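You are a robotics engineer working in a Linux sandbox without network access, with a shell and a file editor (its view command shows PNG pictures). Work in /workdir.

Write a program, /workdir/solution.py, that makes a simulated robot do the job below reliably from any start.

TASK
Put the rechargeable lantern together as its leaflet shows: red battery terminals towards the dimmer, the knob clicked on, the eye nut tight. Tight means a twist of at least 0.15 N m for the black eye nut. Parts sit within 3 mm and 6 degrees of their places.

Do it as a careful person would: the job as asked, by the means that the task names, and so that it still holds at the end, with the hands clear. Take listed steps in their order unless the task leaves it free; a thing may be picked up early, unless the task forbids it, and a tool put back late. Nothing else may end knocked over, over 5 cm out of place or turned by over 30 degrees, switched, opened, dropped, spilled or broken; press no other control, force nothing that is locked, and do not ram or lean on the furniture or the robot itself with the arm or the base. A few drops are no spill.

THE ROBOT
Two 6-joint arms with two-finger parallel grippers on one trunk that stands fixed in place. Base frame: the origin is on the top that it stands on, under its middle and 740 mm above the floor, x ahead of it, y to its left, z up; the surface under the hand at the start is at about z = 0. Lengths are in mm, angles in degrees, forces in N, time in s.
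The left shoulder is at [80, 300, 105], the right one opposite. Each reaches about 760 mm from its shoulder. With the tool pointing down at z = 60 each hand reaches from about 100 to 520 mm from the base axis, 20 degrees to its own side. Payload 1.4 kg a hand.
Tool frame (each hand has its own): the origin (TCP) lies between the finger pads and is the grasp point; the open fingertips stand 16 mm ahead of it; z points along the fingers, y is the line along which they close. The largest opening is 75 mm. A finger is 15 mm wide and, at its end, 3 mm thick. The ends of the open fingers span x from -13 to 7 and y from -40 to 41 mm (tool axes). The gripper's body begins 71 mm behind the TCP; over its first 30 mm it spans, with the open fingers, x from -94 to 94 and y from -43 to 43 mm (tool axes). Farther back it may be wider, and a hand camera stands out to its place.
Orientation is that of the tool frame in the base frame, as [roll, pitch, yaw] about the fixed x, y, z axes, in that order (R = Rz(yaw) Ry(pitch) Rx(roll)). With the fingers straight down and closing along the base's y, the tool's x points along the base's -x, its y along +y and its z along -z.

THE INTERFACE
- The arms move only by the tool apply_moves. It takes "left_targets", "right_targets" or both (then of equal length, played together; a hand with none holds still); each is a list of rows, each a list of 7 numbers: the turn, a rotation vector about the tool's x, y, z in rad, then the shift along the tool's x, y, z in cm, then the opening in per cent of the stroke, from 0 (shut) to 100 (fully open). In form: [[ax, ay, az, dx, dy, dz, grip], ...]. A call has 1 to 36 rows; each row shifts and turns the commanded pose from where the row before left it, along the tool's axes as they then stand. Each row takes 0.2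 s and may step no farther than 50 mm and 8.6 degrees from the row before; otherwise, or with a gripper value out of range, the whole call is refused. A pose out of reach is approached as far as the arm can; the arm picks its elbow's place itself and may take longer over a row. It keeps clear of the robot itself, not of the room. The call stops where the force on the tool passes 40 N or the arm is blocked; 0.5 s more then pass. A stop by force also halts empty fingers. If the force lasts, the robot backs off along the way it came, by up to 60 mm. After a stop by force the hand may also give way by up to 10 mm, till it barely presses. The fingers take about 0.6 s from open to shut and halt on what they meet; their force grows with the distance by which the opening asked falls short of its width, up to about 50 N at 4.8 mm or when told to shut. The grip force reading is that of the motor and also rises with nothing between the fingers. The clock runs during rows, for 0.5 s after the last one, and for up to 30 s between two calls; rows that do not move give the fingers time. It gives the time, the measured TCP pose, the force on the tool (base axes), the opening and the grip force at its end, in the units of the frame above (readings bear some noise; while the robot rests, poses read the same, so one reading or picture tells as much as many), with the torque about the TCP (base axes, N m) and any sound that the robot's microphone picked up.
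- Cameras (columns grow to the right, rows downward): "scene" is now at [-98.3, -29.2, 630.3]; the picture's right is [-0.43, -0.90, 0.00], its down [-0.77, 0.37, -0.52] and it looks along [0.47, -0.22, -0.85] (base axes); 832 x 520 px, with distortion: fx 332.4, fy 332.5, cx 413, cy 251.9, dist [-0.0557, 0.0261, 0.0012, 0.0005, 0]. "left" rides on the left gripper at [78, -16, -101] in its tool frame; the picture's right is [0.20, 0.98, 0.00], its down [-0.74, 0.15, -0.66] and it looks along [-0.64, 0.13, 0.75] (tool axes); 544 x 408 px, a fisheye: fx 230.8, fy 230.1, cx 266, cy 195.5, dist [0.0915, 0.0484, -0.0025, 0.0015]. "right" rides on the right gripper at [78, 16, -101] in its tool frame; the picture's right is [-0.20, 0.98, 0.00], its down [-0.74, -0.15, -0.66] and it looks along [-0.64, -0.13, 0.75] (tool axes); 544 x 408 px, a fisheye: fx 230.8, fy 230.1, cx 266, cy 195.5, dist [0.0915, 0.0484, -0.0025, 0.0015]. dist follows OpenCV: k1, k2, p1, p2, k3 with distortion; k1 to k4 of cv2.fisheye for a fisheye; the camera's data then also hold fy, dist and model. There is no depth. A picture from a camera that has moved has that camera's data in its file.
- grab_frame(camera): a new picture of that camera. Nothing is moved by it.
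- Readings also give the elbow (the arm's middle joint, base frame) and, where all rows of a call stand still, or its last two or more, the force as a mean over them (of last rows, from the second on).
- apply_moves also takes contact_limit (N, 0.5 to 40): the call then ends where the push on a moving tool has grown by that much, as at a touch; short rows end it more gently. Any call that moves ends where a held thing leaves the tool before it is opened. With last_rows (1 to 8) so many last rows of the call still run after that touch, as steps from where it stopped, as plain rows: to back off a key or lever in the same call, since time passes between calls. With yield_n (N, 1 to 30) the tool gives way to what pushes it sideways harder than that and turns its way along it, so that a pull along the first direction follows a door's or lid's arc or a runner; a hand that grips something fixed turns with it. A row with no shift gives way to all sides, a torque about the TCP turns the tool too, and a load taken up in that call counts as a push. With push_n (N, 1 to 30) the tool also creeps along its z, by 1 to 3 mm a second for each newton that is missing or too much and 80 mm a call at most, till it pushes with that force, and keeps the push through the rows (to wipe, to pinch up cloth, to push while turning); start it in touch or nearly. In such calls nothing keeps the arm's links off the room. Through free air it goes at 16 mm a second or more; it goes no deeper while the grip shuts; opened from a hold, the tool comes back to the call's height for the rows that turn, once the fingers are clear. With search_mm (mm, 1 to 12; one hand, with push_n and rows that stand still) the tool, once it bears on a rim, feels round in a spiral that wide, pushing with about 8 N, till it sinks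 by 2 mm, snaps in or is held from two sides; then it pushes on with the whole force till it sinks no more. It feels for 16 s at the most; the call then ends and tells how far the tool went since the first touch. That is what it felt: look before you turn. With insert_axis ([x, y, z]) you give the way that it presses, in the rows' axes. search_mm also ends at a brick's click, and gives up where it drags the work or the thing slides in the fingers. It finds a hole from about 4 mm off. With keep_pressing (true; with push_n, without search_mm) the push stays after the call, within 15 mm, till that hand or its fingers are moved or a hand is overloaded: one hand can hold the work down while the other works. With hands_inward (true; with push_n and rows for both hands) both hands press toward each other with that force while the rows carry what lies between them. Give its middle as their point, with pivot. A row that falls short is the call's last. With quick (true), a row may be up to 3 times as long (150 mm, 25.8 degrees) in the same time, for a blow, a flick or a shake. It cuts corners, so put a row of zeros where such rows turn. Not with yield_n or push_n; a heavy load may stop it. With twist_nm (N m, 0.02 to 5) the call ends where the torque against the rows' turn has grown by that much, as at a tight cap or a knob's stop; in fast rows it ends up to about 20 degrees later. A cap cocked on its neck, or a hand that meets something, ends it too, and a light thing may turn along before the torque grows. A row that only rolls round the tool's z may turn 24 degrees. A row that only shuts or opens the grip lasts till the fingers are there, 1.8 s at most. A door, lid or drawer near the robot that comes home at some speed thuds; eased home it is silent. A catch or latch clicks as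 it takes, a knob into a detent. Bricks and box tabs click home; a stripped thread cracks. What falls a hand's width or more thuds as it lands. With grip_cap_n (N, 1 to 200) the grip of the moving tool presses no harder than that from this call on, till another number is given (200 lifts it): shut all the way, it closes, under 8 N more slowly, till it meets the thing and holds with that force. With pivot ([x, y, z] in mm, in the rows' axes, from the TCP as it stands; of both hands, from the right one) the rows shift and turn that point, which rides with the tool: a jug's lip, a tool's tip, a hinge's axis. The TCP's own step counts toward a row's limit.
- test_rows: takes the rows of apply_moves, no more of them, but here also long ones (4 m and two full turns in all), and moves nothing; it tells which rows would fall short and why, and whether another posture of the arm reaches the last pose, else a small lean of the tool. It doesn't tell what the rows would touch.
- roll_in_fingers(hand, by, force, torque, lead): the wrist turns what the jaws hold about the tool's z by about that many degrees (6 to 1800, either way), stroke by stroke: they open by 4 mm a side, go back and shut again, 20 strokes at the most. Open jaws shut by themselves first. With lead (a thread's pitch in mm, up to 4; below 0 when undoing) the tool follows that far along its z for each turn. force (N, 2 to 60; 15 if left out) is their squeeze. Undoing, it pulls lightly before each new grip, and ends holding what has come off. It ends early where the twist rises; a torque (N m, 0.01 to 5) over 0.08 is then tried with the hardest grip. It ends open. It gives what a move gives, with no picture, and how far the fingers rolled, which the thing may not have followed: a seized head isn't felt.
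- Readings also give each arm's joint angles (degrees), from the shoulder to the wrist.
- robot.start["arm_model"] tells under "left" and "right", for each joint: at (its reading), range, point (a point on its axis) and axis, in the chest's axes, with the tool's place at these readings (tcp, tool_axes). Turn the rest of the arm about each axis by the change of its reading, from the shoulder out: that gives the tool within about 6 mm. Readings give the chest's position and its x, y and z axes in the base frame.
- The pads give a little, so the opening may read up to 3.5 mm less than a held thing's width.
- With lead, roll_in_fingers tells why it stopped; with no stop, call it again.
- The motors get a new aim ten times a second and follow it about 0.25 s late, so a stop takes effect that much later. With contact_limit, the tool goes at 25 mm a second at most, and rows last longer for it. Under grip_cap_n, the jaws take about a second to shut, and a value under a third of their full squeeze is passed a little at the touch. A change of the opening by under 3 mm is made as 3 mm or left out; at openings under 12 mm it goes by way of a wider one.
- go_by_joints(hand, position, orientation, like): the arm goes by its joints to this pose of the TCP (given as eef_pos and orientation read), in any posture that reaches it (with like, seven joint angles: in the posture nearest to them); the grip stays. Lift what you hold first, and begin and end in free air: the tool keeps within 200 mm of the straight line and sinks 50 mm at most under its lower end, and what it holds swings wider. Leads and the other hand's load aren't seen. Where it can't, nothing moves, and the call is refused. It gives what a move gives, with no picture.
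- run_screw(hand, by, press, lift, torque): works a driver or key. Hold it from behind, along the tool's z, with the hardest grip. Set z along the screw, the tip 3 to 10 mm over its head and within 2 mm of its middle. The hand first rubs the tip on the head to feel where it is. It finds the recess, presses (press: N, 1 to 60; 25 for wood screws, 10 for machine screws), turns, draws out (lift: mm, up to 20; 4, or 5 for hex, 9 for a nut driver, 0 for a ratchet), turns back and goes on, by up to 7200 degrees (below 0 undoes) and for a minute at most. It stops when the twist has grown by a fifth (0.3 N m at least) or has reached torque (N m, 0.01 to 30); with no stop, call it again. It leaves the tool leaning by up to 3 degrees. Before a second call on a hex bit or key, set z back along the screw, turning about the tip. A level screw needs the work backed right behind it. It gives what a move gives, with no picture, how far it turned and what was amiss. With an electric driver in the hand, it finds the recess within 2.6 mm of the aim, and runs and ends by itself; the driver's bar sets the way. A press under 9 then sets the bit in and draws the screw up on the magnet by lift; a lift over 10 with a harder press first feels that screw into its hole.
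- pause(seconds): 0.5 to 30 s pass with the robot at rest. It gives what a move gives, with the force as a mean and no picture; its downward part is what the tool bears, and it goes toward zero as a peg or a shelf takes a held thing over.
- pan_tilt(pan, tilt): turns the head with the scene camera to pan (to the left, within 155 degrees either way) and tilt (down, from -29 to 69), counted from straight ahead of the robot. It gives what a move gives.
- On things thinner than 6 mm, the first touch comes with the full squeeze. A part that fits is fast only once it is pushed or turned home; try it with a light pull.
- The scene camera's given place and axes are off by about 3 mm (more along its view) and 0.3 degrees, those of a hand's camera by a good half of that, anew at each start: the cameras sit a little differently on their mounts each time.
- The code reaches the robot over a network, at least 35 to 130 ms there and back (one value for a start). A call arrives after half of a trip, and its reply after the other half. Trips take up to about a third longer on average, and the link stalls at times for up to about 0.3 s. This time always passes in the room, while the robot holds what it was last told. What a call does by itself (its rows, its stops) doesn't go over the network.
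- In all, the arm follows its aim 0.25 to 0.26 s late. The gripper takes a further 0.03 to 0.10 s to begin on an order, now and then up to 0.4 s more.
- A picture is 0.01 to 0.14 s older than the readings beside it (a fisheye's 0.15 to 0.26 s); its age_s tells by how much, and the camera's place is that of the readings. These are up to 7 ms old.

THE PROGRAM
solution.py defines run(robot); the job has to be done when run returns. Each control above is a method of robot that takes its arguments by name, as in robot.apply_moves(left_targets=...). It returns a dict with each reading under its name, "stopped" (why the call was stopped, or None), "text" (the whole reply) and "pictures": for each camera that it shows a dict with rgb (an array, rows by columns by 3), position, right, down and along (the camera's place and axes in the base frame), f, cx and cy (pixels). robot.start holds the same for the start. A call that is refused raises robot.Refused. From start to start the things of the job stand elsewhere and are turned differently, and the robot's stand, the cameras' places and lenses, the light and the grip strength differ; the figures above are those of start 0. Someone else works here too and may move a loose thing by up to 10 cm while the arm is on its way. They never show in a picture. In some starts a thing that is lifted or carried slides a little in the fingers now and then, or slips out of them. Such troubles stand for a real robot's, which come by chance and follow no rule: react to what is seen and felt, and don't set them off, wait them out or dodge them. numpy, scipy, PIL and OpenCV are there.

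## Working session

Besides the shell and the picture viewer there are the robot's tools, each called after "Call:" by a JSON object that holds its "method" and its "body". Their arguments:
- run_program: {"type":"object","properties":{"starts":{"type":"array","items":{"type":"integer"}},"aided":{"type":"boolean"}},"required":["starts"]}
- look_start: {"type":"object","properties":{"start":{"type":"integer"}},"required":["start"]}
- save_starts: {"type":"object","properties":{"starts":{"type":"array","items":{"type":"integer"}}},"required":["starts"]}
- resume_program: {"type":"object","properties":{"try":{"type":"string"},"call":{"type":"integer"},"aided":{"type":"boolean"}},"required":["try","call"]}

Start 0 reads:
time: 0.0
left_eef_pos: [304.1, 297.0, 134.3]
left_orientation: [180.0, -0.4, -179.8]
left_ft_force: [0.3, -0.4, -0.7]
left_torque: [-0.04, 0.0, -0.01]
left_finger_gap: 75.0
left_grasp_force: 0.1
left_joint angles: [0.6, 3.8, 0.0, 98.6, 78.0, 90.0, 0.7]
left_elbow: [98.1, 299.9, 368.0]
right_eef_pos: [161.1, -541.1, 123.9]
right_orientation: [-179.5, -0.2, 179.9]
right_ft_force: [-1.2, -0.2, -0.1]
right_torque: [0.02, 0.0, 0.02]
right_finger_gap: 75.0
right_grasp_force: 0.1
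right_joint angles: [-58.7, 1.8, 0.0, 103.1, 74.9, 90.4, -58.6]
right_elbow: [74.9, -323.9, 369.0]
chest position: [-0.0, -0.1, 105.0]
chest axes: [[1.0, 0.0, 0.0], [0.0, 1.0, 0.0], [0.0, 0.0, 1.0]]
head pan, tilt: [-25.4, 58.6]
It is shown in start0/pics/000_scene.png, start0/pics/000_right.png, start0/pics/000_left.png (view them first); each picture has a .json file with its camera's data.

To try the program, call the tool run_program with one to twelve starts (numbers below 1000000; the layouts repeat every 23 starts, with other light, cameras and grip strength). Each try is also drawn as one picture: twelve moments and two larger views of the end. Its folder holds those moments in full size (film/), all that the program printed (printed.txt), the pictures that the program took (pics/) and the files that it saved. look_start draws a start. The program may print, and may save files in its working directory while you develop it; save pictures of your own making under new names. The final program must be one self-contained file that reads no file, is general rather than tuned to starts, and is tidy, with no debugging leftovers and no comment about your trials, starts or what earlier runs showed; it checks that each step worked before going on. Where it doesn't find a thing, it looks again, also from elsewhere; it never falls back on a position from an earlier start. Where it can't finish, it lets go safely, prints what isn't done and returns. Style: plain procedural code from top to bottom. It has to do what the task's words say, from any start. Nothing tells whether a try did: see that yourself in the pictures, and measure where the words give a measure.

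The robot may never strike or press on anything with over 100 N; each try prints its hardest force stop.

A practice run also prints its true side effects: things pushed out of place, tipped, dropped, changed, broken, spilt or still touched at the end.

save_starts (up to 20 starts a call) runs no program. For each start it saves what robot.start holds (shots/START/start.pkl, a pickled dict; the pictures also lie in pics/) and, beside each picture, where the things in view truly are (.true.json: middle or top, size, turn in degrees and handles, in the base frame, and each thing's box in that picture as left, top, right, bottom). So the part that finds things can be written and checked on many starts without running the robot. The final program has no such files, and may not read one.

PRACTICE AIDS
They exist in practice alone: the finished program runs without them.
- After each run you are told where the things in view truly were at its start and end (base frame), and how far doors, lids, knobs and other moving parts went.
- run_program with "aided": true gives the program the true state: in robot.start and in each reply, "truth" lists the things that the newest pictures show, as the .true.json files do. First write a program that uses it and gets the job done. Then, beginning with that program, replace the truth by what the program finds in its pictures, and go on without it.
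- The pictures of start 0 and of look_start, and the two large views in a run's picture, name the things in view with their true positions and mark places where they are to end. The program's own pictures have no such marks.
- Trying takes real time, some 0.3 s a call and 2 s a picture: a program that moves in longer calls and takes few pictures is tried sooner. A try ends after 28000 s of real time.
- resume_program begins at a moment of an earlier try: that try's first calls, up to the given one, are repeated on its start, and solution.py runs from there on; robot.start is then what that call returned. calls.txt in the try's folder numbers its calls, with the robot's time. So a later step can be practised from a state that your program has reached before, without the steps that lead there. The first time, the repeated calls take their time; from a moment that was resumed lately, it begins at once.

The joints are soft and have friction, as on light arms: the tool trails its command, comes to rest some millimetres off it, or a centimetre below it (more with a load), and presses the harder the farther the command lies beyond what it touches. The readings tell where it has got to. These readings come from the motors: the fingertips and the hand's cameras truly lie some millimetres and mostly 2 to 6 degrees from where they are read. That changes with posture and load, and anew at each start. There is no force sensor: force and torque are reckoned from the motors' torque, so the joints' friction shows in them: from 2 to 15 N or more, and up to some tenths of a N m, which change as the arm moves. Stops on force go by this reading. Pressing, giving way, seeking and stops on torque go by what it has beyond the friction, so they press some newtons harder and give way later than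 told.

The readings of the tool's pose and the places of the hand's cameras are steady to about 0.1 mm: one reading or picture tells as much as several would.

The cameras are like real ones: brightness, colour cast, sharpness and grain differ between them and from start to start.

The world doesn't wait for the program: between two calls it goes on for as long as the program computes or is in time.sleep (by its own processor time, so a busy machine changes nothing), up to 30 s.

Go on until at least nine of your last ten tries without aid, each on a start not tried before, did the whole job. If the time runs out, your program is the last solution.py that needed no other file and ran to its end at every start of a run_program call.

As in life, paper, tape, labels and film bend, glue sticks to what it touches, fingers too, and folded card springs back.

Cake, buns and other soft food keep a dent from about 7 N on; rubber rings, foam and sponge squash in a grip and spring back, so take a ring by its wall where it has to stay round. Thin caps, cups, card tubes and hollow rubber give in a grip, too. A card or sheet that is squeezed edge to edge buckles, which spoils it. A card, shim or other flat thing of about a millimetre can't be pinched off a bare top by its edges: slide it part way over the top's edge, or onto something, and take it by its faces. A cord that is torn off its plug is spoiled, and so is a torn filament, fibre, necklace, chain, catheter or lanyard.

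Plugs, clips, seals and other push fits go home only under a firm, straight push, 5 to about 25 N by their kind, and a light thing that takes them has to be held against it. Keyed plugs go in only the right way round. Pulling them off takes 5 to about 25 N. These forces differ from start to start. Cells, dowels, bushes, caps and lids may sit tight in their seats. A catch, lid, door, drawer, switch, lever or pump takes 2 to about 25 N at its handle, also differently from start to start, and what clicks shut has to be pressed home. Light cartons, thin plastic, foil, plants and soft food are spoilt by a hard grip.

```bash
cd /workdir; ls -laR . | head -50; nproc; free -g; python3 -c "import cv2, scipy, numpy; print(cv2.__version__, scipy.__version__, numpy.__version__)"
```

```text
.:
total 16
drwxr-xr-x  4 agent agent 4096 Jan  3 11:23 .
drwxr-xr-x 22 root  root  4096 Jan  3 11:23 ..
drwxr-xr-x  2 agent agent 4096 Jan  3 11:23 pics
drwxr-xr-x  3 agent agent 4096 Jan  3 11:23 start0

./pics:
total 8
drwxr-xr-x 2 agent agent 4096 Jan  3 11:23 .
drwxr-xr-x 4 agent agent 4096 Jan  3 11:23 ..

./start0:
total 12
drwxr-xr-x 3 agent agent 4096 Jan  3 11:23 .
drwxr-xr-x 4 agent agent 4096 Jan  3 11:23 ..
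drwxr-xr-x 2 agent agent 4096 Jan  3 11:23 pics

./start0/pics:
total 1268
drwxr-xr-x 2 agent agent   4096 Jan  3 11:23 .
drwxr-xr-x 3 agent agent   4096 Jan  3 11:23 ..
-rw-r--r-- 1 agent agent    271 Jan  1  1970 000_left.json
-rw-r--r-- 1 agent agent 304341 Jan  1  1970 000_left.png
-rw-r--r-- 1 agent agent    272 Jan  1  1970 000_right.json
-rw-r--r-- 1 agent agent 289538 Jan  1  1970 000_right.png
-rw-r--r-- 1 agent agent    274 Jan  1  1970 000_scene.json
-rw-r--r-- 1 agent agent 678822 Jan  1  1970 000_scene.png
2
               total        used        free      shared  buff/cache   available
Mem:               3           0           3           0           0           3
Swap:              0           0           0
4.12.0 1.16.1 2.3.5
```

View /workdir/start0/pics/000_scene.png

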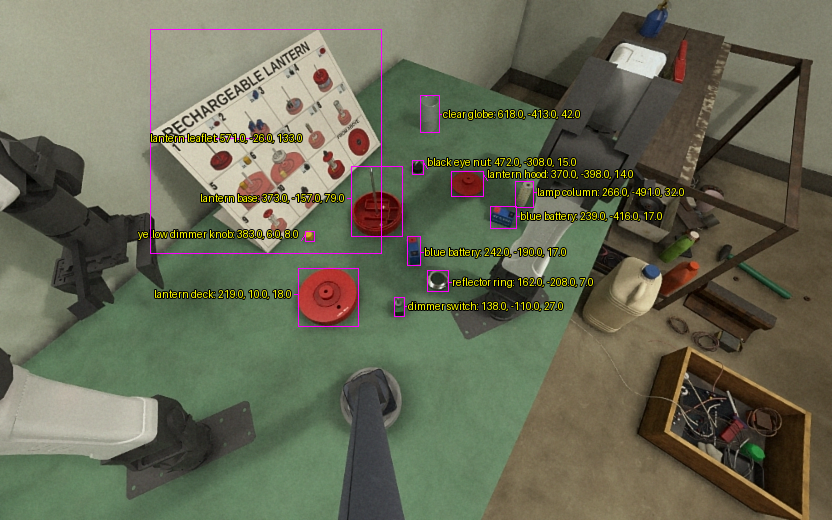

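View /workdir/start0/pics/000_right.png

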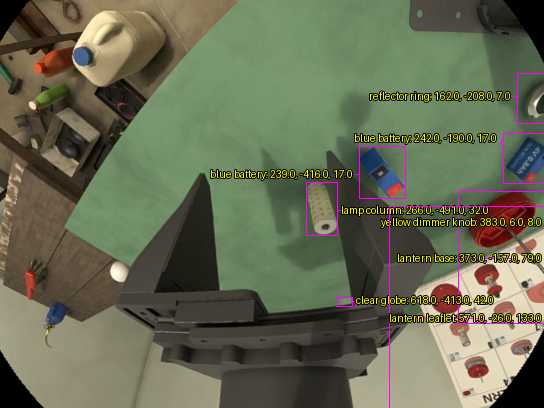

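View /workdir/start0/pics/000_left.png

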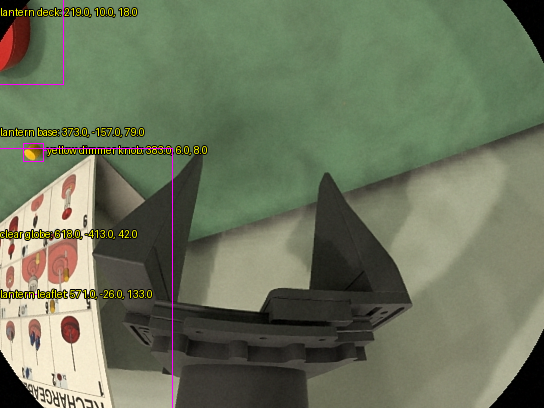

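Call:
{"method": "save_starts", "body": {"starts": [0,1,2,3,4,5,6,7,8,9,10,11]}}

```text
shots/0: start.pkl, pics/000_scene.true.json, pics/000_right.true.json, pics/000_left.true.json
shots/1: start.pkl, pics/000_scene.true.json, pics/000_right.true.json, pics/000_left.true.json
shots/2: start.pkl, pics/000_scene.true.json, pics/000_right.true.json, pics/000_left.true.json
shots/3: start.pkl, pics/000_scene.true.json, pics/000_right.true.json, pics/000_left.true.json
shots/4: start.pkl, pics/000_scene.true.json, pics/000_right.true.json, pics/000_left.true.json
shots/5: start.pkl, pics/000_scene.true.json, pics/000_right.true.json, pics/000_left.true.json
shots/6: start.pkl, pics/000_scene.true.json, pics/000_right.true.json, pics/000_left.true.json
shots/7: start.pkl, pics/000_scene.true.json, pics/000_right.true.json, pics/000_left.true.json
shots/8: start.pkl, pics/000_scene.true.json, pics/000_right.true.json, pics/000_left.true.json
shots/9: start.pkl, pics/000_scene.true.json, pics/000_right.true.json, pics/000_left.true.json
shots/10: start.pkl, pics/000_scene.true.json, pics/000_right.true.json, pics/000_left.true.json
shots/11: start.pkl, pics/000_scene.true.json, pics/000_right.true.json, pics/000_left.true.json
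```

```bash
cd /workdir; cat start0/pics/*.json; ls -R shots | head -40
```

```text
{"position": [226.4, 281.4, 235.6], "right": [-0.2047, 0.9788, 0.0013], "down": [0.7422, 0.1544, 0.6522], "along": [0.6381, 0.1345, -0.7581], "f": 230.8, "cx": 266.0, "cy": 195.5, "fy": 230.1, "dist": [0.0915, 0.0484, -0.0025, 0.0015], "model": "fisheye", "age_s": 0.181}{"position": [83.7, -525.1, 224.2], "right": [0.2057, 0.9786, -0.0083], "down": [0.7397, -0.1499, 0.656], "along": [0.6407, -0.1411, -0.7547], "f": 230.8, "cx": 266.0, "cy": 195.5, "fy": 230.1, "dist": [0.0915, 0.0484, -0.0025, 0.0015], "model": "fisheye", "age_s": 0.194}{"position": [-98.3, -29.2, 630.3], "right": [-0.4284, -0.9036, 0.0], "down": [-0.7712, 0.3656, -0.5212], "along": [0.4709, -0.2233, -0.8535], "f": 332.4, "cx": 413.0, "cy": 251.9, "fy": 332.5, "dist": [-0.0557, 0.0261, 0.0012, 0.0005, 0], "model": "radial", "age_s": 0.053}shots:
0
1
10
11
2
3
4
5
6
7
8
9

shots/0:
pics
start.pkl

shots/0/pics:
000_left.json
000_left.png
000_left.true.json
000_right.json
000_right.png
000_right.true.json
000_scene.json
000_scene.png
000_scene.true.json

shots/1:
pics
start.pkl

shots/1/pics:
000_left.json
000_left.png
000_left.true.json
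000_right.json
000_right.png
000_right.true.json
```

Call:
{"method": "save_starts", "body": {"starts": [12,13,14,15,16,17,18,19,20,21,22]}}

```text
shots/12: start.pkl, pics/000_scene.true.json, pics/000_right.true.json, pics/000_left.true.json
shots/13: start.pkl, pics/000_scene.true.json, pics/000_right.true.json, pics/000_left.true.json
shots/14: start.pkl, pics/000_scene.true.json, pics/000_right.true.json, pics/000_left.true.json
shots/15: start.pkl, pics/000_scene.true.json, pics/000_right.true.json, pics/000_left.true.json
shots/16: start.pkl, pics/000_scene.true.json, pics/000_right.true.json, pics/000_left.true.json
shots/17: start.pkl, pics/000_scene.true.json, pics/000_right.true.json, pics/000_left.true.json
shots/18: start.pkl, pics/000_scene.true.json, pics/000_right.true.json, pics/000_left.true.json
shots/19: start.pkl, pics/000_scene.true.json, pics/000_right.true.json, pics/000_left.true.json
shots/20: start.pkl, pics/000_scene.true.json, pics/000_right.true.json, pics/000_left.true.json
shots/21: start.pkl, pics/000_scene.true.json, pics/000_right.true.json, pics/000_left.true.json
shots/22: start.pkl, pics/000_scene.true.json, pics/000_right.true.json, pics/000_left.true.json
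```

```bash
cd /workdir; cat shots/0/pics/000_scene.true.json; echo; python3 -c "
import pickle
s=pickle.load(open('shots/0/start.pkl','rb'))
for k,v in s.items():
    if k=='pictures':
        for c,p in v.items(): print(c,{a:(b if a!='rgb' else b.shape) for a,b in p.items()})
    else: print(k,repr(v))
"
```

```text
{"time_s": 0.0, "things": [{"name": "lantern base", "centre": [373.0, -157.0, 79.0], "size": [116.0, 116.0, 158.0], "yaw": -28.0, "tilt": 0, "foot_top_z": [0.0, 159.0], "box": [351, 166, 402, 236]}, {"name": "blue battery", "centre": [239.0, -416.0, 17.0], "size": [22.0, 50.0, 34.0], "yaw": 130.0, "tilt": 0, "foot_top_z": [0.0, 35.0], "box": [490, 206, 516, 228]}, {"name": "blue battery", "centre": [242.0, -190.0, 17.0], "size": [22.0, 50.0, 34.0], "yaw": 73.0, "tilt": 0, "foot_top_z": [0.0, 35.0], "box": [407, 236, 420, 265]}, {"name": "dimmer switch", "centre": [138.0, -110.0, 27.0], "size": [30.0, 16.0, 54.0], "yaw": -20.0, "tilt": 0, "foot_top_z": [0.0, 54.0], "box": [394, 297, 404, 316]}, {"name": "lantern deck", "centre": [219.0, 10.0, 18.0], "size": [116.0, 116.0, 35.0], "yaw": -71.0, "tilt": 0, "foot_top_z": [0.0, 35.0], "box": [298, 268, 358, 326]}, {"name": "reflector ring", "centre": [162.0, -208.0, 7.0], "size": [44.0, 44.0, 13.0], "yaw": 53.0, "tilt": 0, "foot_top_z": [0.0, 13.0], "box": [427, 270, 448, 291]}, {"name": "lamp column", "centre": [266.0, -491.0, 32.0], "size": [24.0, 23.0, 64.0], "yaw": -122.0, "tilt": 0, "foot_top_z": [0.0, 64.0], "box": [515, 181, 533, 207]}, {"name": "clear globe", "centre": [618.0, -413.0, 42.0], "size": [50.0, 50.0, 84.0], "yaw": 112.0, "tilt": 0, "foot_top_z": [0.0, 84.0], "box": [420, 95, 439, 132]}, {"name": "lantern hood", "centre": [370.0, -398.0, 14.0], "size": [80.0, 80.0, 27.0], "yaw": -164.0, "tilt":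 0, "foot_top_z": [0.0, 27.0], "box": [451, 171, 483, 196]}, {"name": "yellow dimmer knob", "centre": [383.0, 6.0, 8.0], "size": [17.0, 17.0, 15.0], "yaw": 29.0, "tilt": 0, "foot_top_z": [0.0, 15.0], "box": [305, 231, 314, 241]}, {"name": "black eye nut", "centre": [472.0, -308.0, 15.0], "size": [28.0, 28.0, 31.0], "yaw": -68.0, "tilt": 0, "foot_top_z": [0.0, 31.0], "box": [412, 160, 423, 174]}, {"name": "lantern leaflet", "centre": [571.0, -26.0, 133.0], "size": [420.0, 193.0, 265.0], "yaw": -59.0, "tilt": 0, "foot_top_z": [0.0, 265.0], "box": [150, 29, 381, 253]}]}
stopped None
text 'time: 0.0\nleft_eef_pos: [304.1, 297.0, 134.3]\nleft_orientation: [180.0, -0.4, -179.8]\nleft_ft_force: [0.3, -0.4, -0.7]\nleft_torque: [-0.04, 0.0, -0.01]\nleft_finger_gap: 75.0\nleft_grasp_force: 0.1\nleft_joint angles: [0.6, 3.8, 0.0, 98.6, 78.0, 90.0, 0.7]\nleft_elbow: [98.1, 299.9, 368.0]\nright_eef_pos: [161.1, -541.1, 123.9]\nright_orientation: [-179.5, -0.2, 179.9]\nright_ft_force: [-1.2, -0.2, -0.1]\nright_torque: [0.02, 0.0, 0.02]\nright_finger_gap: 75.0\nright_grasp_force: 0.1\nright_joint angles: [-58.7, 1.8, 0.0, 103.1, 74.9, 90.4, -58.6]\nright_elbow: [74.9, -323.9, 369.0]\nchest position: [-0.0, -0.1, 105.0]\nchest axes: [[1.0, 0.0, 0.0], [0.0, 1.0, 0.0], [0.0, 0.0, 1.0]]\nhead pan, tilt: [-25.4, 58.6]'
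time 0.0
left_eef_pos [304.1, 297.0, 134.3]
left_orientation [180.0, -0.4, -179.8]
left_ft_force [0.3, -0.4, -0.7]
left_torque [-0.04, 0.0, -0.01]
left_finger_gap 75.0
left_grasp_force 0.1
left_joint angles [0.6, 3.8, 0.0, 98.6, 78.0, 90.0, 0.7]
left_elbow [98.1, 299.9, 368.0]
right_eef_pos [161.1, -541.1, 123.9]
right_orientation [-179.5, -0.2, 179.9]
right_ft_force [-1.2, -0.2, -0.1]
right_torque [0.02, 0.0, 0.02]
right_finger_gap 75.0
right_grasp_force 0.1
right_joint angles [-58.7, 1.8, 0.0, 103.1, 74.9, 90.4, -58.6]
right_elbow [74.9, -323.9, 369.0]
chest position [-0.0, -0.1, 105.0]
chest axes [[1.0, 0.0, 0.0], [0.0, 1.0, 0.0], [0.0, 0.0, 1.0]]
head pan, tilt [-25.4, 58.6]
scene {'position': array([-98.3, -29.2, 630.3]), 'right': array([-0.4284, -0.9036,  0.    ]), 'down': array([-0.7712,  0.3656, -0.5212]), 'along': array([ 0.4709, -0.2233, -0.8535]), 'f': 332.4, 'cx': 413.0, 'cy': 251.9, 'fy': 332.5, 'dist': array([-0.0557,  0.0261,  0.0012,  0.0005,  0.    ]), 'model': 'radial', 'age_s': 0.053, 'rgb': (520, 832, 3)}
right {'position': array([  83.7, -525.1,  224.2]), 'right': array([ 0.2057,  0.9786, -0.0083]), 'down': array([ 0.7397, -0.1499,  0.656 ]), 'along': array([ 0.6407, -0.1411, -0.7547]), 'f': 230.8, 'cx': 266.0, 'cy': 195.5, 'fy': 230.1, 'dist': array([ 0.0915,  0.0484, -0.0025,  0.0015]), 'model': 'fisheye', 'age_s': 0.194, 'rgb': (408, 544, 3)}
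left {'position': array([226.4, 281.4, 235.6]), 'right': array([-0.2047,  0.9788,  0.0013]), 'down': array([0.7422, 0.1544, 0.6522]), 'along': array([ 0.6381,  0.1345, -0.7581]), 'f': 230.8, 'cx': 266.0, 'cy': 195.5, 'fy': 230.1, 'dist': array([ 0.0915,  0.0484, -0.0025,  0.0015]), 'model': 'fisheye', 'age_s': 0.181, 'rgb': (408, 544, 3)}
arm_model {'left': {'at': [0.56, 3.85, 0.0, 98.62, 77.95, 89.97, 0.73], 'range': [[-148.0, 173.0], [-88.0, 118.0], [0.0, 0.0], [2.0, 175.0], [-88.0, 88.0], [2.0, 178.0], [-118.0, 118.0]], 'point': [[60.0, 300.0, -40.9], [80.0, 299.8, 0.0], [80.0, 299.8, 0.0], [97.7, 299.6, 263.4], [349.9, 297.1, 269.1], [388.8, 296.8, 194.9], [349.1, 297.2, 159.8]], 'axis': [[0.0, 0.0, -1.0], [0.0097, 1.0, 0.0], [0.0, 0.0, 0.0], [0.0097, 1.0, 0.0], [0.0097, 1.0, 0.0], [0.9999, -0.0097, -0.0073], [0.0073, 0.0004, 1.0]], 'slides': [False, False, False, False, False, False, False], 'tcp': [304.1, 297.0, 29.2], 'tool_axes': [[-1.0, -0.003, 0.0073], [-0.003, 1.0, -0.0004], [-0.0073, -0.0004, -1.0]]}, 'right': {'at': [-58.74, 1.76, 0.0, 103.06, 74.89, 90.44, -58.64], 'range': [[-148.0, 173.0], [-88.0, 118.0], [0.0, 0.0], [2.0, 175.0], [-88.0, 88.0], [2.0, 178.0], [-118.0, 118.0]], 'point': [[60.0, -300.0, -40.9], [70.4, -317.1, 0.0], [70.4, -317.1, 0.0], [74.6, -324.0, 263.9], [205.5, -539.6, 259.2], [226.2, -573.7, 185.4], [205.5, -540.2, 150.0]], 'axis': [[0.0, 0.0, 1.0], [0.8548, 0.5189, 0.0], [0.0, 0.0, 0.0], [0.8548, 0.5189, 0.0], [0.8548, 0.5189, 0.0], [-0.5189, 0.8548, -0.005], [-0.0039, -0.0083, -1.0]], 'slides': [False, False, False, False, False, False, False], 'tcp': [161.0, -541.2, 19.1], 'tool_axes': [[-1.0, 0.0018, 0.0039], [0.0018, 1.0, -0.0083], [-0.0039, -0.0083, -1.0]]}}
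```

```bash
cd /workdir; mkdir -p tmp; python3 -c "
import json
for s in range(23):
    d=json.load(open(f'shots/{s}/pics/000_scene.true.json'))
    import pickle
    st=pickle.load(open(f'shots/{s}/start.pkl','rb'))
    print('---',s, st['left_eef_pos'], st['right_eef_pos'], st['head pan, tilt'], st['pictures']['scene']['position'], st['pictures']['scene']['f'], st['chest position'])
    for t in d['things']:
        print('  ',t['name'],t['centre'],t['size'],t['yaw'],t['tilt'], [ (k,v) for k,v in t.items() if k not in ('name','centre','size','yaw','tilt','foot_top_z','box')])
"
```

```text
--- 0 [304.1, 297.0, 134.3] [161.1, -541.1, 123.9] [-25.4, 58.6] [-98.3 -29.2 630.3] 332.4 [-0.0, -0.1, 105.0]
   lantern base [373.0, -157.0, 79.0] [116.0, 116.0, 158.0] -28.0 0 []
   blue battery [239.0, -416.0, 17.0] [22.0, 50.0, 34.0] 130.0 0 []
   blue battery [242.0, -190.0, 17.0] [22.0, 50.0, 34.0] 73.0 0 []
   dimmer switch [138.0, -110.0, 27.0] [30.0, 16.0, 54.0] -20.0 0 []
   lantern deck [219.0, 10.0, 18.0] [116.0, 116.0, 35.0] -71.0 0 []
   reflector ring [162.0, -208.0, 7.0] [44.0, 44.0, 13.0] 53.0 0 []
   lamp column [266.0, -491.0, 32.0] [24.0, 23.0, 64.0] -122.0 0 []
   clear globe [618.0, -413.0, 42.0] [50.0, 50.0, 84.0] 112.0 0 []
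   lantern hood [370.0, -398.0, 14.0] [80.0, 80.0, 27.0] -164.0 0 []
   yellow dimmer knob [383.0, 6.0, 8.0] [17.0, 17.0, 15.0] 29.0 0 []
   black eye nut [472.0, -308.0, 15.0] [28.0, 28.0, 31.0] -68.0 0 []
   lantern leaflet [571.0, -26.0, 133.0] [420.0, 193.0, 265.0] -59.0 0 []
--- 1 [386.9, 221.4, 132.1] [397.1, -295.8, 123.5] [-26.3, 56.0] [-96.3 -31.5 633.4] 387.4 [0.0, 0.1, 105.0]
   lantern base [329.0, -145.0, 79.0] [116.0, 116.0, 158.0] -38.0 0 []
   blue battery [185.0, -75.0, 17.0] [22.0, 50.0, 34.0] -179.0 0 []
   blue battery [227.0, -248.0, 17.0] [22.0, 50.0, 34.0] 114.0 0 []
   dimmer switch [353.0, 90.0, 27.0] [30.0, 16.0, 54.0] 57.0 0 []
   lantern deck [266.0, 37.0, 18.0] [116.0, 116.0, 35.0] -48.0 0 []
   reflector ring [437.0, -316.0, 7.0] [44.0, 44.0, 13.0] 83.0 0 []
   lamp column [607.0, -482.0, 32.0] [24.0, 23.0, 64.0] 100.0 0 []
   clear globe [495.0, -215.0, 42.0] [50.0, 50.0, 84.0] 135.0 0 []
   lantern hood [587.0, -382.0, 14.0] [80.0, 80.0, 27.0] -144.0 0 []
   yellow dimmer knob [87.0, 74.0, 8.0] [17.0, 17.0, 15.0] 111.0 0 []
   black eye nut [475.0, -372.0, 15.0] [28.0, 28.0, 31.0] -146.0 0 []
   lantern leaflet [613.0, -40.0, 133.0] [420.0, 193.0, 265.0] -52.0 0 []
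--- 2 [395.7, 295.3, 121.2] [397.5, -295.0, 124.0] [-8.2, 56.5] [-90.3 -10.  632.7] 414.1 [0.1, 0.0, 104.9]
   lantern base [381.0, -195.0, 79.0] [116.0, 116.0, 158.0] -139.0 0 []
   blue battery [486.0, -279.0, 17.0] [22.0, 50.0, 34.0] 77.0 0 []
   blue battery [490.0, -94.0, 17.0] [22.0, 50.0, 34.0] 169.0 0 []
   dimmer switch [192.0, -137.0, 27.0] [30.0, 16.0, 54.0] 43.0 0 []
   lantern deck [280.0, 182.0, 18.0] [116.0, 116.0, 35.0] -22.0 0 []
   reflector ring [409.0, -317.0, 7.0] [44.0, 44.0, 13.0] 26.0 0 []
   lamp column [395.0, -484.0, 32.0] [24.0, 23.0, 64.0] -12.0 0 []
   clear globe [572.0, -146.0, 42.0] [50.0, 50.0, 84.0] 81.0 0 []
   lantern hood [720.0, -334.0, 14.0] [80.0, 80.0, 27.0] 81.0 0 []
   yellow dimmer knob [127.0, 51.0, 8.0] [17.0, 17.0, 15.0] -148.0 0 []
   black eye nut [314.0, -362.0, 15.0] [28.0, 28.0, 31.0] 30.0 0 []
   lantern leaflet [663.0, -7.0, 133.0] [420.0, 193.0, 265.0] -48.0 0 []
--- 3 [387.8, 221.3, 154.2] [161.2, -539.9, 124.2] [-20.7, 60.2] [-97.9 -23.5 628.2] 382.6 [-0.1, 0.1, 105.2]
   lantern base [390.0, -203.0, 79.0] [116.0, 116.0, 158.0] -109.0 0 []
   blue battery [306.0, 88.0, 17.0] [22.0, 50.0, 34.0] -70.0 0 []
   blue battery [249.0, -273.0, 17.0] [22.0, 50.0, 34.0] -160.0 0 []
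   dimmer switch [181.0, -210.0, 27.0] [30.0, 16.0, 54.0] 148.0 0 []
   lantern deck [270.0, -60.0, 18.0] [116.0, 116.0, 35.0] -59.0 0 []
   reflector ring [578.0, -339.0, 7.0] [44.0, 44.0, 13.0] 14.0 0 []
   lamp column [356.0, -505.0, 32.0] [24.0, 23.0, 64.0] 101.0 0 []
   clear globe [519.0, -444.0, 42.0] [50.0, 50.0, 84.0] -146.0 0 []
   lantern hood [422.0, -382.0, 14.0] [80.0, 80.0, 27.0] 58.0 0 []
   yellow dimmer knob [74.0, -48.0, 8.0] [17.0, 17.0, 15.0] 52.0 0 []
   black eye nut [250.0, -364.0, 15.0] [28.0, 28.0, 31.0] 120.0 0 []
   lantern leaflet [610.0, -109.0, 133.0] [420.0, 193.0, 265.0] -60.0 0 []
--- 4 [396.3, 294.8, 120.5] [396.0, -295.5, 123.8] [-12.9, 54.6] [-89.4 -16.1 635.1] 459.4 [-0.0, -0.0, 105.2]
   lantern base [379.0, 8.0, 79.0] [116.0, 116.0, 158.0] 116.0 0 []
   blue battery [521.0, 68.0, 17.0] [22.0, 50.0, 34.0] -1.0 0 []
   blue battery [204.0, -80.0, 17.0] [22.0, 50.0, 34.0] -76.0 0 []
   dimmer switch [460.0, 152.0, 27.0] [30.0, 16.0, 54.0] -145.0 0 []
   lantern deck [317.0, 233.0, 18.0] [116.0, 116.0, 35.0] 10.0 0 []
   reflector ring [494.0, -194.0, 7.0] [44.0, 44.0, 13.0] 7.0 0 []
   lamp column [514.0, -383.0, 32.0] [24.0, 23.0, 64.0] 14.0 0 []
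   clear globe [430.0, -122.0, 42.0] [50.0, 50.0, 84.0] 44.0 0 []
   lantern hood [367.0, -311.0, 14.0] [80.0, 80.0, 27.0] 141.0 0 []
   yellow dimmer knob [265.0, 105.0, 8.0] [17.0, 17.0, 15.0] -161.0 0 []
   black eye nut [639.0, -281.0, 15.0] [28.0, 28.0, 31.0] -172.0 0 []
   lantern leaflet [673.0, -3.0, 133.0] [420.0, 193.0, 265.0] -80.0 0 []
--- 5 [305.0, 295.6, 177.2] [392.4, -295.9, 143.7] [-12.6, 65.1] [-100.9  -13.2  622.8] 399.1 [-0.1, 0.0, 105.1]
   lantern base [330.0, -45.0, 79.0] [116.0, 116.0, 158.0] 57.0 0 []
   blue battery [-71.0, 125.0, 17.0] [22.0, 50.0, 34.0] 152.0 0 []
   blue battery [289.0, -152.0, 17.0] [22.0, 50.0, 34.0] -173.0 0 []
   dimmer switch [148.0, 156.0, 27.0] [30.0, 16.0, 54.0] 150.0 0 []
   lantern deck [158.0, -15.0, 18.0] [116.0, 116.0, 35.0] -21.0 0 []
   reflector ring [464.0, -67.0, 7.0] [44.0, 44.0, 13.0] 5.0 0 []
   lamp column [391.0, -125.0, 32.0] [24.0, 23.0, 64.0] 67.0 0 []
   clear globe [505.0, -217.0, 42.0] [50.0, 50.0, 84.0] 90.0 0 []
   lantern hood [245.0, -245.0, 14.0] [80.0, 80.0, 27.0] 54.0 0 []
   yellow dimmer knob [0.0, 108.0, 8.0] [17.0, 17.0, 15.0] -112.0 0 []
   black eye nut [370.0, -414.0, 15.0] [28.0, 28.0, 31.0] -112.0 0 []
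   lantern leaflet [458.0, 133.0, 133.0] [420.0, 193.0, 265.0] -51.0 0 []
--- 6 [397.0, 295.2, 111.2] [69.9, -571.6, 125.0] [-32.0, 55.0] [-98.8 -38.2 634.6] 377.5 [0.1, -0.0, 104.9]
   lantern base [327.0, -456.0, 79.0] [116.0, 116.0, 158.0] 155.0 0 []
   blue battery [199.0, -185.0, 17.0] [22.0, 50.0, 34.0] 73.0 0 []
   blue battery [133.0, -96.0, 17.0] [22.0, 50.0, 34.0] 92.0 0 []
   dimmer switch [438.0, -414.0, 27.0] [30.0, 16.0, 54.0] 4.0 0 []
   lantern deck [298.0, -24.0, 18.0] [116.0, 116.0, 35.0] 86.0 0 []
   reflector ring [210.0, -619.0, 7.0] [44.0, 44.0, 13.0] -16.0 0 []
   lamp column [285.0, -700.0, 32.0] [24.0, 23.0, 64.0] -89.0 0 []
   clear globe [537.0, -626.0, 42.0] [50.0, 50.0, 84.0] 20.0 0 []
   lantern hood [143.0, -413.0, 14.0] [80.0, 80.0, 27.0] 33.0 0 []
   yellow dimmer knob [355.0, -315.0, 8.0] [17.0, 17.0, 15.0] -9.0 0 []
   black eye nut [449.0, -664.0, 15.0] [28.0, 28.0, 31.0] -137.0 0 []
--- 7 [397.9, 295.0, 120.7] [397.2, -294.9, 123.7] [13.2, 49.5] [-84.6  17.7 641.6] 338.5 [-0.1, -0.0, 105.0]
   lantern base [428.0, -73.0, 79.0] [116.0, 116.0, 158.0] -86.0 0 []
   blue battery [423.0, 208.0, 17.0] [22.0, 50.0, 34.0] -106.0 0 []
   blue battery [274.0, 182.0, 17.0] [22.0, 50.0, 34.0] -8.0 0 []
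   dimmer switch [438.0, 448.0, 27.0] [30.0, 16.0, 54.0] -171.0 0 []
   lantern deck [416.0, 335.0, 18.0] [116.0, 116.0, 35.0] 114.0 0 []
   reflector ring [443.0, 78.0, 7.0] [44.0, 44.0, 13.0] -110.0 0 []
   lamp column [232.0, -153.0, 32.0] [24.0, 23.0, 64.0] 105.0 0 []
   clear globe [311.0, -167.0, 42.0] [50.0, 50.0, 84.0] 93.0 0 []
   lantern hood [134.0, 177.0, 14.0] [80.0, 80.0, 27.0] 39.0 0 []
   black eye nut [141.0, -61.0, 15.0] [28.0, 28.0, 31.0] 155.0 0 []
   lantern leaflet [619.0, 135.0, 133.0] [420.0, 193.0, 265.0] -90.0 0 []
--- 8 [398.8, 295.0, 115.4] [394.8, -295.9, 127.4] [-31.7, 56.4] [-99.9 -37.1 632.9] 441.4 [-0.1, 0.1, 104.8]
   lantern base [269.0, -378.0, 79.0] [116.0, 116.0, 158.0] 165.0 0 []
   blue battery [159.0, -311.0, 17.0] [22.0, 50.0, 34.0] -166.0 0 []
   blue battery [225.0, -44.0, 17.0] [22.0, 50.0, 34.0] 81.0 0 []
   dimmer switch [365.0, 1.0, 27.0] [30.0, 16.0, 54.0] 99.0 0 []
   lantern deck [315.0, -197.0, 18.0] [116.0, 116.0, 35.0] 159.0 0 []
   reflector ring [406.0, -379.0, 7.0] [44.0, 44.0, 13.0] -157.0 0 []
   lamp column [431.0, -655.0, 32.0] [24.0, 23.0, 64.0] -22.0 0 []
   clear globe [319.0, -750.0, 42.0] [50.0, 50.0, 84.0] -128.0 0 []
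   lantern hood [302.0, -641.0, 14.0] [80.0, 80.0, 27.0] 134.0 0 []
   yellow dimmer knob [150.0, -239.0, 8.0] [17.0, 17.0, 15.0] 157.0 0 []
   black eye nut [172.0, -576.0, 15.0] [28.0, 28.0, 31.0] -162.0 0 []
   lantern leaflet [553.0, -330.0, 133.0] [420.0, 193.0, 265.0] -86.0 0 []
   clamp disc [250.0, 565.0, 5.0] [44.0, 43.0, 9.0] -85.0 0 []
   scrap tray [120.0, 494.0, 12.0] [150.0, 130.0, 24.0] -85.0 0 []
   burnt transformer [235.0, 673.0, 14.0] [81.0, 58.0, 28.0] -65.0 0 []
--- 9 [387.4, 221.4, 122.5] [396.8, -296.0, 123.6] [-22.8, 54.1] [-92.7 -28.3 635.8] 413.9 [0.0, -0.1, 105.0]
   lantern base [404.0, -128.0, 79.0] [116.0, 116.0, 158.0] -108.0 0 []
   blue battery [84.0, -151.0, 17.0] [22.0, 50.0, 34.0] -67.0 0 []
   blue battery [268.0, -279.0, 17.0] [22.0, 50.0, 34.0] -123.0 0 []
   dimmer switch [332.0, 147.0, 27.0] [30.0, 16.0, 54.0] -118.0 0 []
   lantern deck [210.0, -14.0, 18.0] [116.0, 116.0, 35.0] -69.0 0 []
   reflector ring [202.0, -231.0, 7.0] [44.0, 44.0, 13.0] -172.0 0 []
   lamp column [543.0, -254.0, 32.0] [24.0, 23.0, 64.0] 45.0 0 []
   clear globe [601.0, -438.0, 42.0] [50.0, 50.0, 84.0] -66.0 0 []
   lantern hood [478.0, -326.0, 14.0] [80.0, 80.0, 27.0] -3.0 0 []
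   yellow dimmer knob [126.0, -68.0, 8.0] [17.0, 17.0, 15.0] -146.0 0 []
   black eye nut [328.0, -259.0, 15.0] [28.0, 28.0, 31.0] 43.0 0 []
   lantern leaflet [610.0, -23.0, 133.0] [420.0, 193.0, 265.0] -47.0 0 []
--- 10 [305.4, 295.7, 177.9] [395.7, -295.4, 135.2] [-2.6, 61.9] [-95.6  -2.9 626.4] 449.9 [0.0, 0.2, 104.8]
   lantern base [189.0, -180.0, 79.0] [116.0, 116.0, 158.0] 17.0 0 []
   blue battery [45.0, 160.0, 17.0] [22.0, 50.0, 34.0] 7.0 0 []
   blue battery [251.0, -33.0, 17.0] [22.0, 50.0, 34.0] -44.0 0 []
   dimmer switch [80.0, -129.0, 27.0] [30.0, 16.0, 54.0] 100.0 0 []
   lantern deck [126.0, 57.0, 18.0] [116.0, 116.0, 35.0] -122.0 0 []
   reflector ring [428.0, -103.0, 7.0] [44.0, 44.0, 13.0] 102.0 0 []
   lamp column [493.0, -417.0, 32.0] [24.0, 23.0, 64.0] 28.0 0 []
   clear globe [466.0, -296.0, 42.0] [50.0, 50.0, 84.0] -149.0 0 []
   lantern hood [287.0, -292.0, 14.0] [80.0, 80.0, 27.0] 164.0 0 []
   yellow dimmer knob [142.0, 240.0, 8.0] [17.0, 17.0, 15.0] 68.0 0 []
   black eye nut [441.0, -374.0, 15.0] [28.0, 28.0, 31.0] 58.0 0 []
   lantern leaflet [469.0, 102.0, 133.0] [420.0, 193.0, 265.0] -45.0 0 []
--- 11 [304.1, 295.8, 127.8] [397.4, -295.1, 123.7] [-16.8, 45.9] [-82.9 -23.3 646.7] 354.8 [-0.0, -0.0, 105.0]
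   lantern base [381.0, -149.0, 79.0] [116.0, 116.0, 158.0] -54.0 0 []
   blue battery [476.0, -279.0, 17.0] [22.0, 50.0, 34.0] 66.0 0 []
   blue battery [233.0, -26.0, 17.0] [22.0, 50.0, 34.0] -142.0 0 []
   dimmer switch [244.0, -199.0, 27.0] [30.0, 16.0, 54.0] -175.0 0 []
   lantern deck [325.0, 35.0, 18.0] [116.0, 116.0, 35.0] -116.0 0 []
   reflector ring [588.0, -184.0, 7.0] [44.0, 44.0, 13.0] 71.0 0 []
   lamp column [409.0, -291.0, 32.0] [24.0, 23.0, 64.0] 103.0 0 []
   clear globe [656.0, -350.0, 42.0] [50.0, 50.0, 84.0] -127.0 0 []
   lantern hood [718.0, -261.0, 14.0] [80.0, 80.0, 27.0] 8.0 0 []
   yellow dimmer knob [204.0, 55.0, 8.0] [17.0, 17.0, 15.0] -129.0 0 []
   black eye nut [524.0, -235.0, 15.0] [28.0, 28.0, 31.0] -132.0 0 []
   lantern leaflet [575.0, 67.0, 133.0] [420.0, 193.0, 265.0] -39.0 0 []
--- 12 [304.0, 296.1, 125.2] [304.0, -295.8, 126.3] [-8.9, 57.9] [-91.8 -10.6 631.1] 411.6 [-0.1, -0.0, 105.1]
   lantern base [250.0, -228.0, 79.0] [116.0, 116.0, 158.0] 128.0 0 []
   blue battery [416.0, -359.0, 17.0] [22.0, 50.0, 34.0] -145.0 0 []
   blue battery [285.0, -24.0, 17.0] [22.0, 50.0, 34.0] -24.0 0 []
   dimmer switch [388.0, 40.0, 27.0] [30.0, 16.0, 54.0] 93.0 0 []
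   lantern deck [409.0, -114.0, 18.0] [116.0, 116.0, 35.0] -177.0 0 []
   reflector ring [563.0, -335.0, 7.0] [44.0, 44.0, 13.0] 89.0 0 []
   lamp column [395.0, -418.0, 32.0] [24.0, 23.0, 64.0] -134.0 0 []
   clear globe [487.0, -475.0, 42.0] [50.0, 50.0, 84.0] 47.0 0 []
   lantern hood [508.0, -225.0, 14.0] [80.0, 80.0, 27.0] -132.0 0 []
   yellow dimmer knob [283.0, 46.0, 8.0] [17.0, 17.0, 15.0] 171.0 0 []
   black eye nut [322.0, -355.0, 15.0] [28.0, 28.0, 31.0] -139.0 0 []
   lantern leaflet [576.0, 5.0, 133.0] [420.0, 193.0, 265.0] -61.0 0 []
--- 13 [304.2, 296.1, 125.1] [397.7, -295.0, 123.4] [-2.9, 53.9] [-86.8  -3.8 636. ] 405.1 [0.0, 0.1, 105.1]
   lantern base [308.0, -117.0, 79.0] [116.0, 116.0, 158.0] -50.0 0 []
   blue battery [509.0, -160.0, 17.0] [22.0, 50.0, 34.0] 95.0 0 []
   blue battery [80.0, -137.0, 17.0] [22.0, 50.0, 34.0] 151.0 0 []
   dimmer switch [350.0, 17.0, 27.0] [30.0, 16.0, 54.0] -122.0 0 []
   lantern deck [182.0, 12.0, 18.0] [116.0, 116.0, 35.0] 61.0 0 []
   reflector ring [424.0, -368.0, 7.0] [44.0, 44.0, 13.0] 136.0 0 []
   lamp column [387.0, -42.0, 32.0] [24.0, 23.0, 64.0] 162.0 0 []
   clear globe [370.0, -259.0, 42.0] [50.0, 50.0, 84.0] 135.0 0 []
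   lantern hood [614.0, -300.0, 14.0] [80.0, 80.0, 27.0] -12.0 0 []
   yellow dimmer knob [187.0, 181.0, 8.0] [17.0, 17.0, 15.0] 96.0 0 []
   black eye nut [500.0, -310.0, 15.0] [28.0, 28.0, 31.0] -139.0 0 []
   lantern leaflet [534.0, 71.0, 133.0] [420.0, 193.0, 265.0] -50.0 0 []
--- 14 [304.8, 296.0, 127.9] [397.5, -295.8, 129.5] [-5.0, 56.7] [-90.   -6.1 632.5] 444.3 [-0.2, -0.0, 104.9]
   lantern base [189.0, -111.0, 79.0] [116.0, 116.0, 158.0] 130.0 0 []
   blue battery [405.0, -238.0, 17.0] [22.0, 50.0, 34.0] 25.0 0 []
   blue battery [241.0, -244.0, 17.0] [22.0, 50.0, 34.0] 80.0 0 []
   dimmer switch [378.0, -37.0, 27.0] [30.0, 16.0, 54.0] -88.0 0 []
   lantern deck [196.0, 74.0, 18.0] [116.0, 116.0, 35.0] 39.0 0 []
   reflector ring [453.0, -375.0, 7.0] [44.0, 44.0, 13.0] -153.0 0 []
   lamp column [595.0, -363.0, 32.0] [24.0, 23.0, 64.0] -102.0 0 []
   clear globe [491.0, -217.0, 42.0] [50.0, 50.0, 84.0] 48.0 0 []
   lantern hood [345.0, -160.0, 14.0] [80.0, 80.0, 27.0] 105.0 0 []
   yellow dimmer knob [331.0, 86.0, 8.0] [17.0, 17.0, 15.0] -136.0 0 []
   black eye nut [540.0, -302.0, 15.0] [28.0, 28.0, 31.0] 65.0 0 []
   lantern leaflet [576.0, 66.0, 133.0] [420.0, 193.0, 265.0] -53.0 0 []
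--- 15 [296.7, 243.5, 136.1] [395.7, -295.5, 126.6] [-11.6, 59.1] [-93.7 -13.6 629.7] 386.6 [-0.0, -0.0, 105.0]
   lantern base [277.0, 8.0, 79.0] [116.0, 116.0, 158.0] 33.0 0 []
   blue battery [344.0, -91.0, 17.0] [22.0, 50.0, 34.0] 51.0 0 []
   blue battery [242.0, 123.0, 17.0] [22.0, 50.0, 34.0] 147.0 0 []
   dimmer switch [149.0, -72.0, 27.0] [30.0, 16.0, 54.0] -123.0 0 []
   lantern deck [156.0, -205.0, 18.0] [116.0, 116.0, 35.0] -32.0 0 []
   reflector ring [396.0, -391.0, 7.0] [44.0, 44.0, 13.0] -177.0 0 []
   lamp column [500.0, -232.0, 32.0] [24.0, 23.0, 64.0] -66.0 0 []
   clear globe [426.0, -255.0, 42.0] [50.0, 50.0, 84.0] -68.0 0 []
   lantern hood [447.0, -510.0, 14.0] [80.0, 80.0, 27.0] 126.0 0 []
   yellow dimmer knob [379.0, -60.0, 8.0] [17.0, 17.0, 15.0] 141.0 0 []
   black eye nut [480.0, -301.0, 15.0] [28.0, 28.0, 31.0] -75.0 0 []
   lantern leaflet [514.0, 70.0, 133.0] [420.0, 193.0, 265.0] -51.0 0 []
--- 16 [392.3, 294.5, 121.5] [396.8, -295.1, 123.8] [-5.9, 62.7] [-96.8  -6.5 625.6] 348.0 [0.1, -0.2, 105.0]
   lantern base [364.0, -42.0, 79.0] [116.0, 116.0, 158.0] 23.0 0 []
   blue battery [514.0, 24.0, 17.0] [22.0, 50.0, 34.0] -160.0 0 []
   blue battery [235.0, -64.0, 17.0] [22.0, 50.0, 34.0] -121.0 0 []
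   dimmer switch [214.0, -8.0, 27.0] [30.0, 16.0, 54.0] 7.0 0 []
   lantern deck [394.0, 336.0, 18.0] [116.0, 116.0, 35.0] 84.0 0 []
   reflector ring [535.0, -138.0, 7.0] [44.0, 44.0, 13.0] -50.0 0 []
   lamp column [532.0, -224.0, 32.0] [24.0, 23.0, 64.0] -94.0 0 []
   clear globe [489.0, -357.0, 42.0] [50.0, 50.0, 84.0] 38.0 0 []
   lantern hood [202.0, -325.0, 14.0] [80.0, 80.0, 27.0] 94.0 0 []
   yellow dimmer knob [414.0, 133.0, 8.0] [17.0, 17.0, 15.0] -76.0 0 []
   black eye nut [357.0, -294.0, 15.0] [28.0, 28.0, 31.0] -102.0 0 []
   lantern leaflet [663.0, 11.0, 133.0] [420.0, 193.0, 265.0] -80.0 0 []
--- 17 [394.2, 296.1, 121.1] [166.0, -540.3, 123.7] [-19.4, 50.9] [-88.1 -25.3 640. ] 366.1 [-0.1, 0.2, 105.0]
   lantern base [422.0, -151.0, 79.0] [116.0, 116.0, 158.0] -51.0 0 []
   blue battery [293.0, -319.0, 17.0] [22.0, 50.0, 34.0] -61.0 0 []
   blue battery [410.0, -320.0, 17.0] [22.0, 50.0, 34.0] 111.0 0 []
   dimmer switch [295.0, -211.0, 27.0] [30.0, 16.0, 54.0] -11.0 0 []
   lantern deck [286.0, -37.0, 18.0] [116.0, 116.0, 35.0] 7.0 0 []
   reflector ring [192.0, -196.0, 7.0] [44.0, 44.0, 13.0] 50.0 0 []
   lamp column [579.0, -329.0, 32.0] [24.0, 23.0, 64.0] -85.0 0 []
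   clear globe [394.0, -421.0, 42.0] [50.0, 50.0, 84.0] -71.0 0 []
   lantern hood [559.0, -246.0, 14.0] [80.0, 80.0, 27.0] 48.0 0 []
   yellow dimmer knob [291.0, -268.0, 8.0] [17.0, 17.0, 15.0] 96.0 0 []
   black eye nut [476.0, -418.0, 15.0] [28.0, 28.0, 31.0] 112.0 0 []
   lantern leaflet [640.0, -37.0, 133.0] [420.0, 193.0, 265.0] -57.0 0 []
--- 18 [398.1, 294.8, 113.8] [161.4, -540.3, 125.8] [-17.2, 55.7] [-91.8 -21.1 633.7] 408.2 [0.1, -0.1, 104.9]
   lantern base [452.0, -258.0, 79.0] [116.0, 116.0, 158.0] 124.0 0 []
   blue battery [448.0, -88.0, 17.0] [22.0, 50.0, 34.0] 124.0 0 []
   blue battery [526.0, -104.0, 17.0] [22.0, 50.0, 34.0] 26.0 0 []
   dimmer switch [272.0, -16.0, 27.0] [30.0, 16.0, 54.0] 150.0 0 []
   lantern deck [343.0, -113.0, 18.0] [116.0, 116.0, 35.0] -151.0 0 []
   reflector ring [218.0, 43.0, 7.0] [44.0, 44.0, 13.0] 44.0 0 []
   lamp column [327.0, -290.0, 32.0] [24.0, 23.0, 64.0] 3.0 0 []
   clear globe [519.0, -402.0, 42.0] [50.0, 50.0, 84.0] -4.0 0 []
   lantern hood [332.0, -419.0, 14.0] [80.0, 80.0, 27.0] -127.0 0 []
   yellow dimmer knob [126.0, 62.0, 8.0] [17.0, 17.0, 15.0] -144.0 0 []
   black eye nut [588.0, -242.0, 15.0] [28.0, 28.0, 31.0] 137.0 0 []
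   lantern leaflet [611.0, 30.0, 133.0] [420.0, 193.0, 265.0] -59.0 0 []
--- 19 [161.8, 541.6, 128.1] [396.0, -295.3, 123.9] [27.0, 62.1] [-102.8   29.2  626.2] 426.2 [0.0, -0.1, 105.0]
   lantern base [231.0, -74.0, 79.0] [116.0, 116.0, 158.0] 91.0 0 []
   blue battery [498.0, 130.0, 17.0] [22.0, 50.0, 34.0] -113.0 0 []
   blue battery [368.0, 632.0, 17.0] [22.0, 50.0, 34.0] -77.0 0 []
   dimmer switch [415.0, 562.0, 27.0] [30.0, 16.0, 54.0] 113.0 0 []
   lantern deck [318.0, 426.0, 18.0] [116.0, 116.0, 35.0] -71.0 0 []
   reflector ring [227.0, 247.0, 7.0] [44.0, 44.0, 13.0] -134.0 0 []
   lamp column [380.0, 279.0, 32.0] [24.0, 23.0, 64.0] 16.0 0 []
   clear globe [470.0, -89.0, 42.0] [50.0, 50.0, 84.0] 174.0 0 []
   lantern hood [202.0, 140.0, 14.0] [80.0, 80.0, 27.0] -172.0 0 []
   yellow dimmer knob [264.0, 302.0, 8.0] [17.0, 17.0, 15.0] -7.0 0 []
   black eye nut [406.0, 217.0, 15.0] [28.0, 28.0, 31.0] -177.0 0 []
   light bulb [115.0, -578.0, -73.0] [105.0, 58.0, 58.0] 118.0 0 []
--- 20 [305.1, 296.3, 121.6] [396.1, -295.4, 123.7] [-14.6, 51.9] [-87.2 -19.  638.5] 422.0 [0.0, 0.2, 105.0]
   lantern base [554.0, -247.0, 79.0] [116.0, 116.0, 158.0] -75.0 0 []
   blue battery [233.0, -247.0, 17.0] [22.0, 50.0, 34.0] -47.0 0 []
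   blue battery [154.0, 138.0, 17.0] [22.0, 50.0, 34.0] -103.0 0 []
   dimmer switch [146.0, -160.0, 27.0] [30.0, 16.0, 54.0] 3.0 0 []
   lantern deck [307.0, -91.0, 18.0] [116.0, 116.0, 35.0] 129.0 0 []
   reflector ring [506.0, -97.0, 7.0] [44.0, 44.0, 13.0] -43.0 0 []
   lamp column [332.0, -255.0, 32.0] [24.0, 23.0, 64.0] 96.0 0 []
   clear globe [445.0, -445.0, 42.0] [50.0, 50.0, 84.0] 5.0 0 []
   lantern hood [615.0, -416.0, 14.0] [80.0, 80.0, 27.0] 84.0 0 []
   yellow dimmer knob [338.0, 74.0, 8.0] [17.0, 17.0, 15.0] -53.0 0 []
   black eye nut [433.0, -107.0, 15.0] [28.0, 28.0, 31.0] -123.0 0 []
   lantern leaflet [589.0, 68.0, 133.0] [420.0, 193.0, 265.0] -48.0 0 []
--- 21 [304.6, 295.8, 122.4] [395.8, -295.6, 124.6] [-26.5, 54.1] [-94.6 -32.5 635.8] 353.5 [0.0, -0.2, 105.2]
   lantern base [301.0, -168.0, 79.0] [116.0, 116.0, 158.0] 26.0 0 []
   blue battery [475.0, -160.0, 17.0] [22.0, 50.0, 34.0] 41.0 0 []
   blue battery [343.0, 5.0, 17.0] [22.0, 50.0, 34.0] -23.0 0 []
   dimmer switch [147.0, -166.0, 27.0] [30.0, 16.0, 54.0] -84.0 0 []
   lantern deck [160.0, 57.0, 18.0] [116.0, 116.0, 35.0] 114.0 0 []
   reflector ring [223.0, -325.0, 7.0] [44.0, 44.0, 13.0] -12.0 0 []
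   lamp column [399.0, -359.0, 32.0] [24.0, 23.0, 64.0] -51.0 0 []
   clear globe [375.0, -436.0, 42.0] [50.0, 50.0, 84.0] 116.0 0 []
   lantern hood [489.0, -304.0, 14.0] [80.0, 80.0, 27.0] -44.0 0 []
   yellow dimmer knob [223.0, 152.0, 8.0] [17.0, 17.0, 15.0] 83.0 0 []
   black eye nut [396.0, -120.0, 15.0] [28.0, 28.0, 31.0] 15.0 0 []
   lantern leaflet [540.0, -3.0, 133.0] [420.0, 193.0, 265.0] -56.0 0 []
--- 22 [304.0, 295.9, 134.4] [159.8, -539.2, 124.3] [-22.5, 55.5] [-93.9 -27.4 634. ] 408.0 [0.0, 0.0, 104.9]
   lantern base [381.0, -125.0, 79.0] [116.0, 116.0, 158.0] -141.0 0 []
   blue battery [218.0, -205.0, 17.0] [22.0, 50.0, 34.0] 121.0 0 []
   blue battery [239.0, -71.0, 17.0] [22.0, 50.0, 34.0] 4.0 0 []
   dimmer switch [251.0, 133.0, 27.0] [30.0, 16.0, 54.0] -85.0 0 []
   lantern deck [324.0, 20.0, 18.0] [116.0, 116.0, 35.0] 39.0 0 []
   reflector ring [595.0, -380.0, 7.0] [44.0, 44.0, 13.0] 96.0 0 []
   lamp column [526.0, -450.0, 32.0] [24.0, 23.0, 64.0] 26.0 0 []
   clear globe [518.0, -333.0, 42.0] [50.0, 50.0, 84.0] 173.0 0 []
   lantern hood [224.0, -307.0, 14.0] [80.0, 80.0, 27.0] -127.0 0 []
   yellow dimmer knob [262.0, -176.0, 8.0] [17.0, 17.0, 15.0] 127.0 0 []
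   black eye nut [334.0, -297.0, 15.0] [28.0, 28.0, 31.0] 9.0 0 []
   lantern leaflet [573.0, 5.0, 133.0] [420.0, 193.0, 265.0] -57.0 0 []
```

```bash
cd /workdir; python3 -c "
from PIL import Image
im=Image.open('shots/0/pics/000_scene.png'); print(im.size)
im.crop((140,20,400,260)).resize((1300,1200),Image.LANCZOS).save('tmp/a.png')
ims=[Image.open(f'shots/{s}/pics/000_scene.png') for s in range(1,7)]
W=Image.new('RGB',(832*2,520*3))
for i,m in enumerate(ims): W.paste(m,((i%2)*832,(i//2)*520))
W.save('tmp/b.png')
"
```

```text
(832, 520)
```

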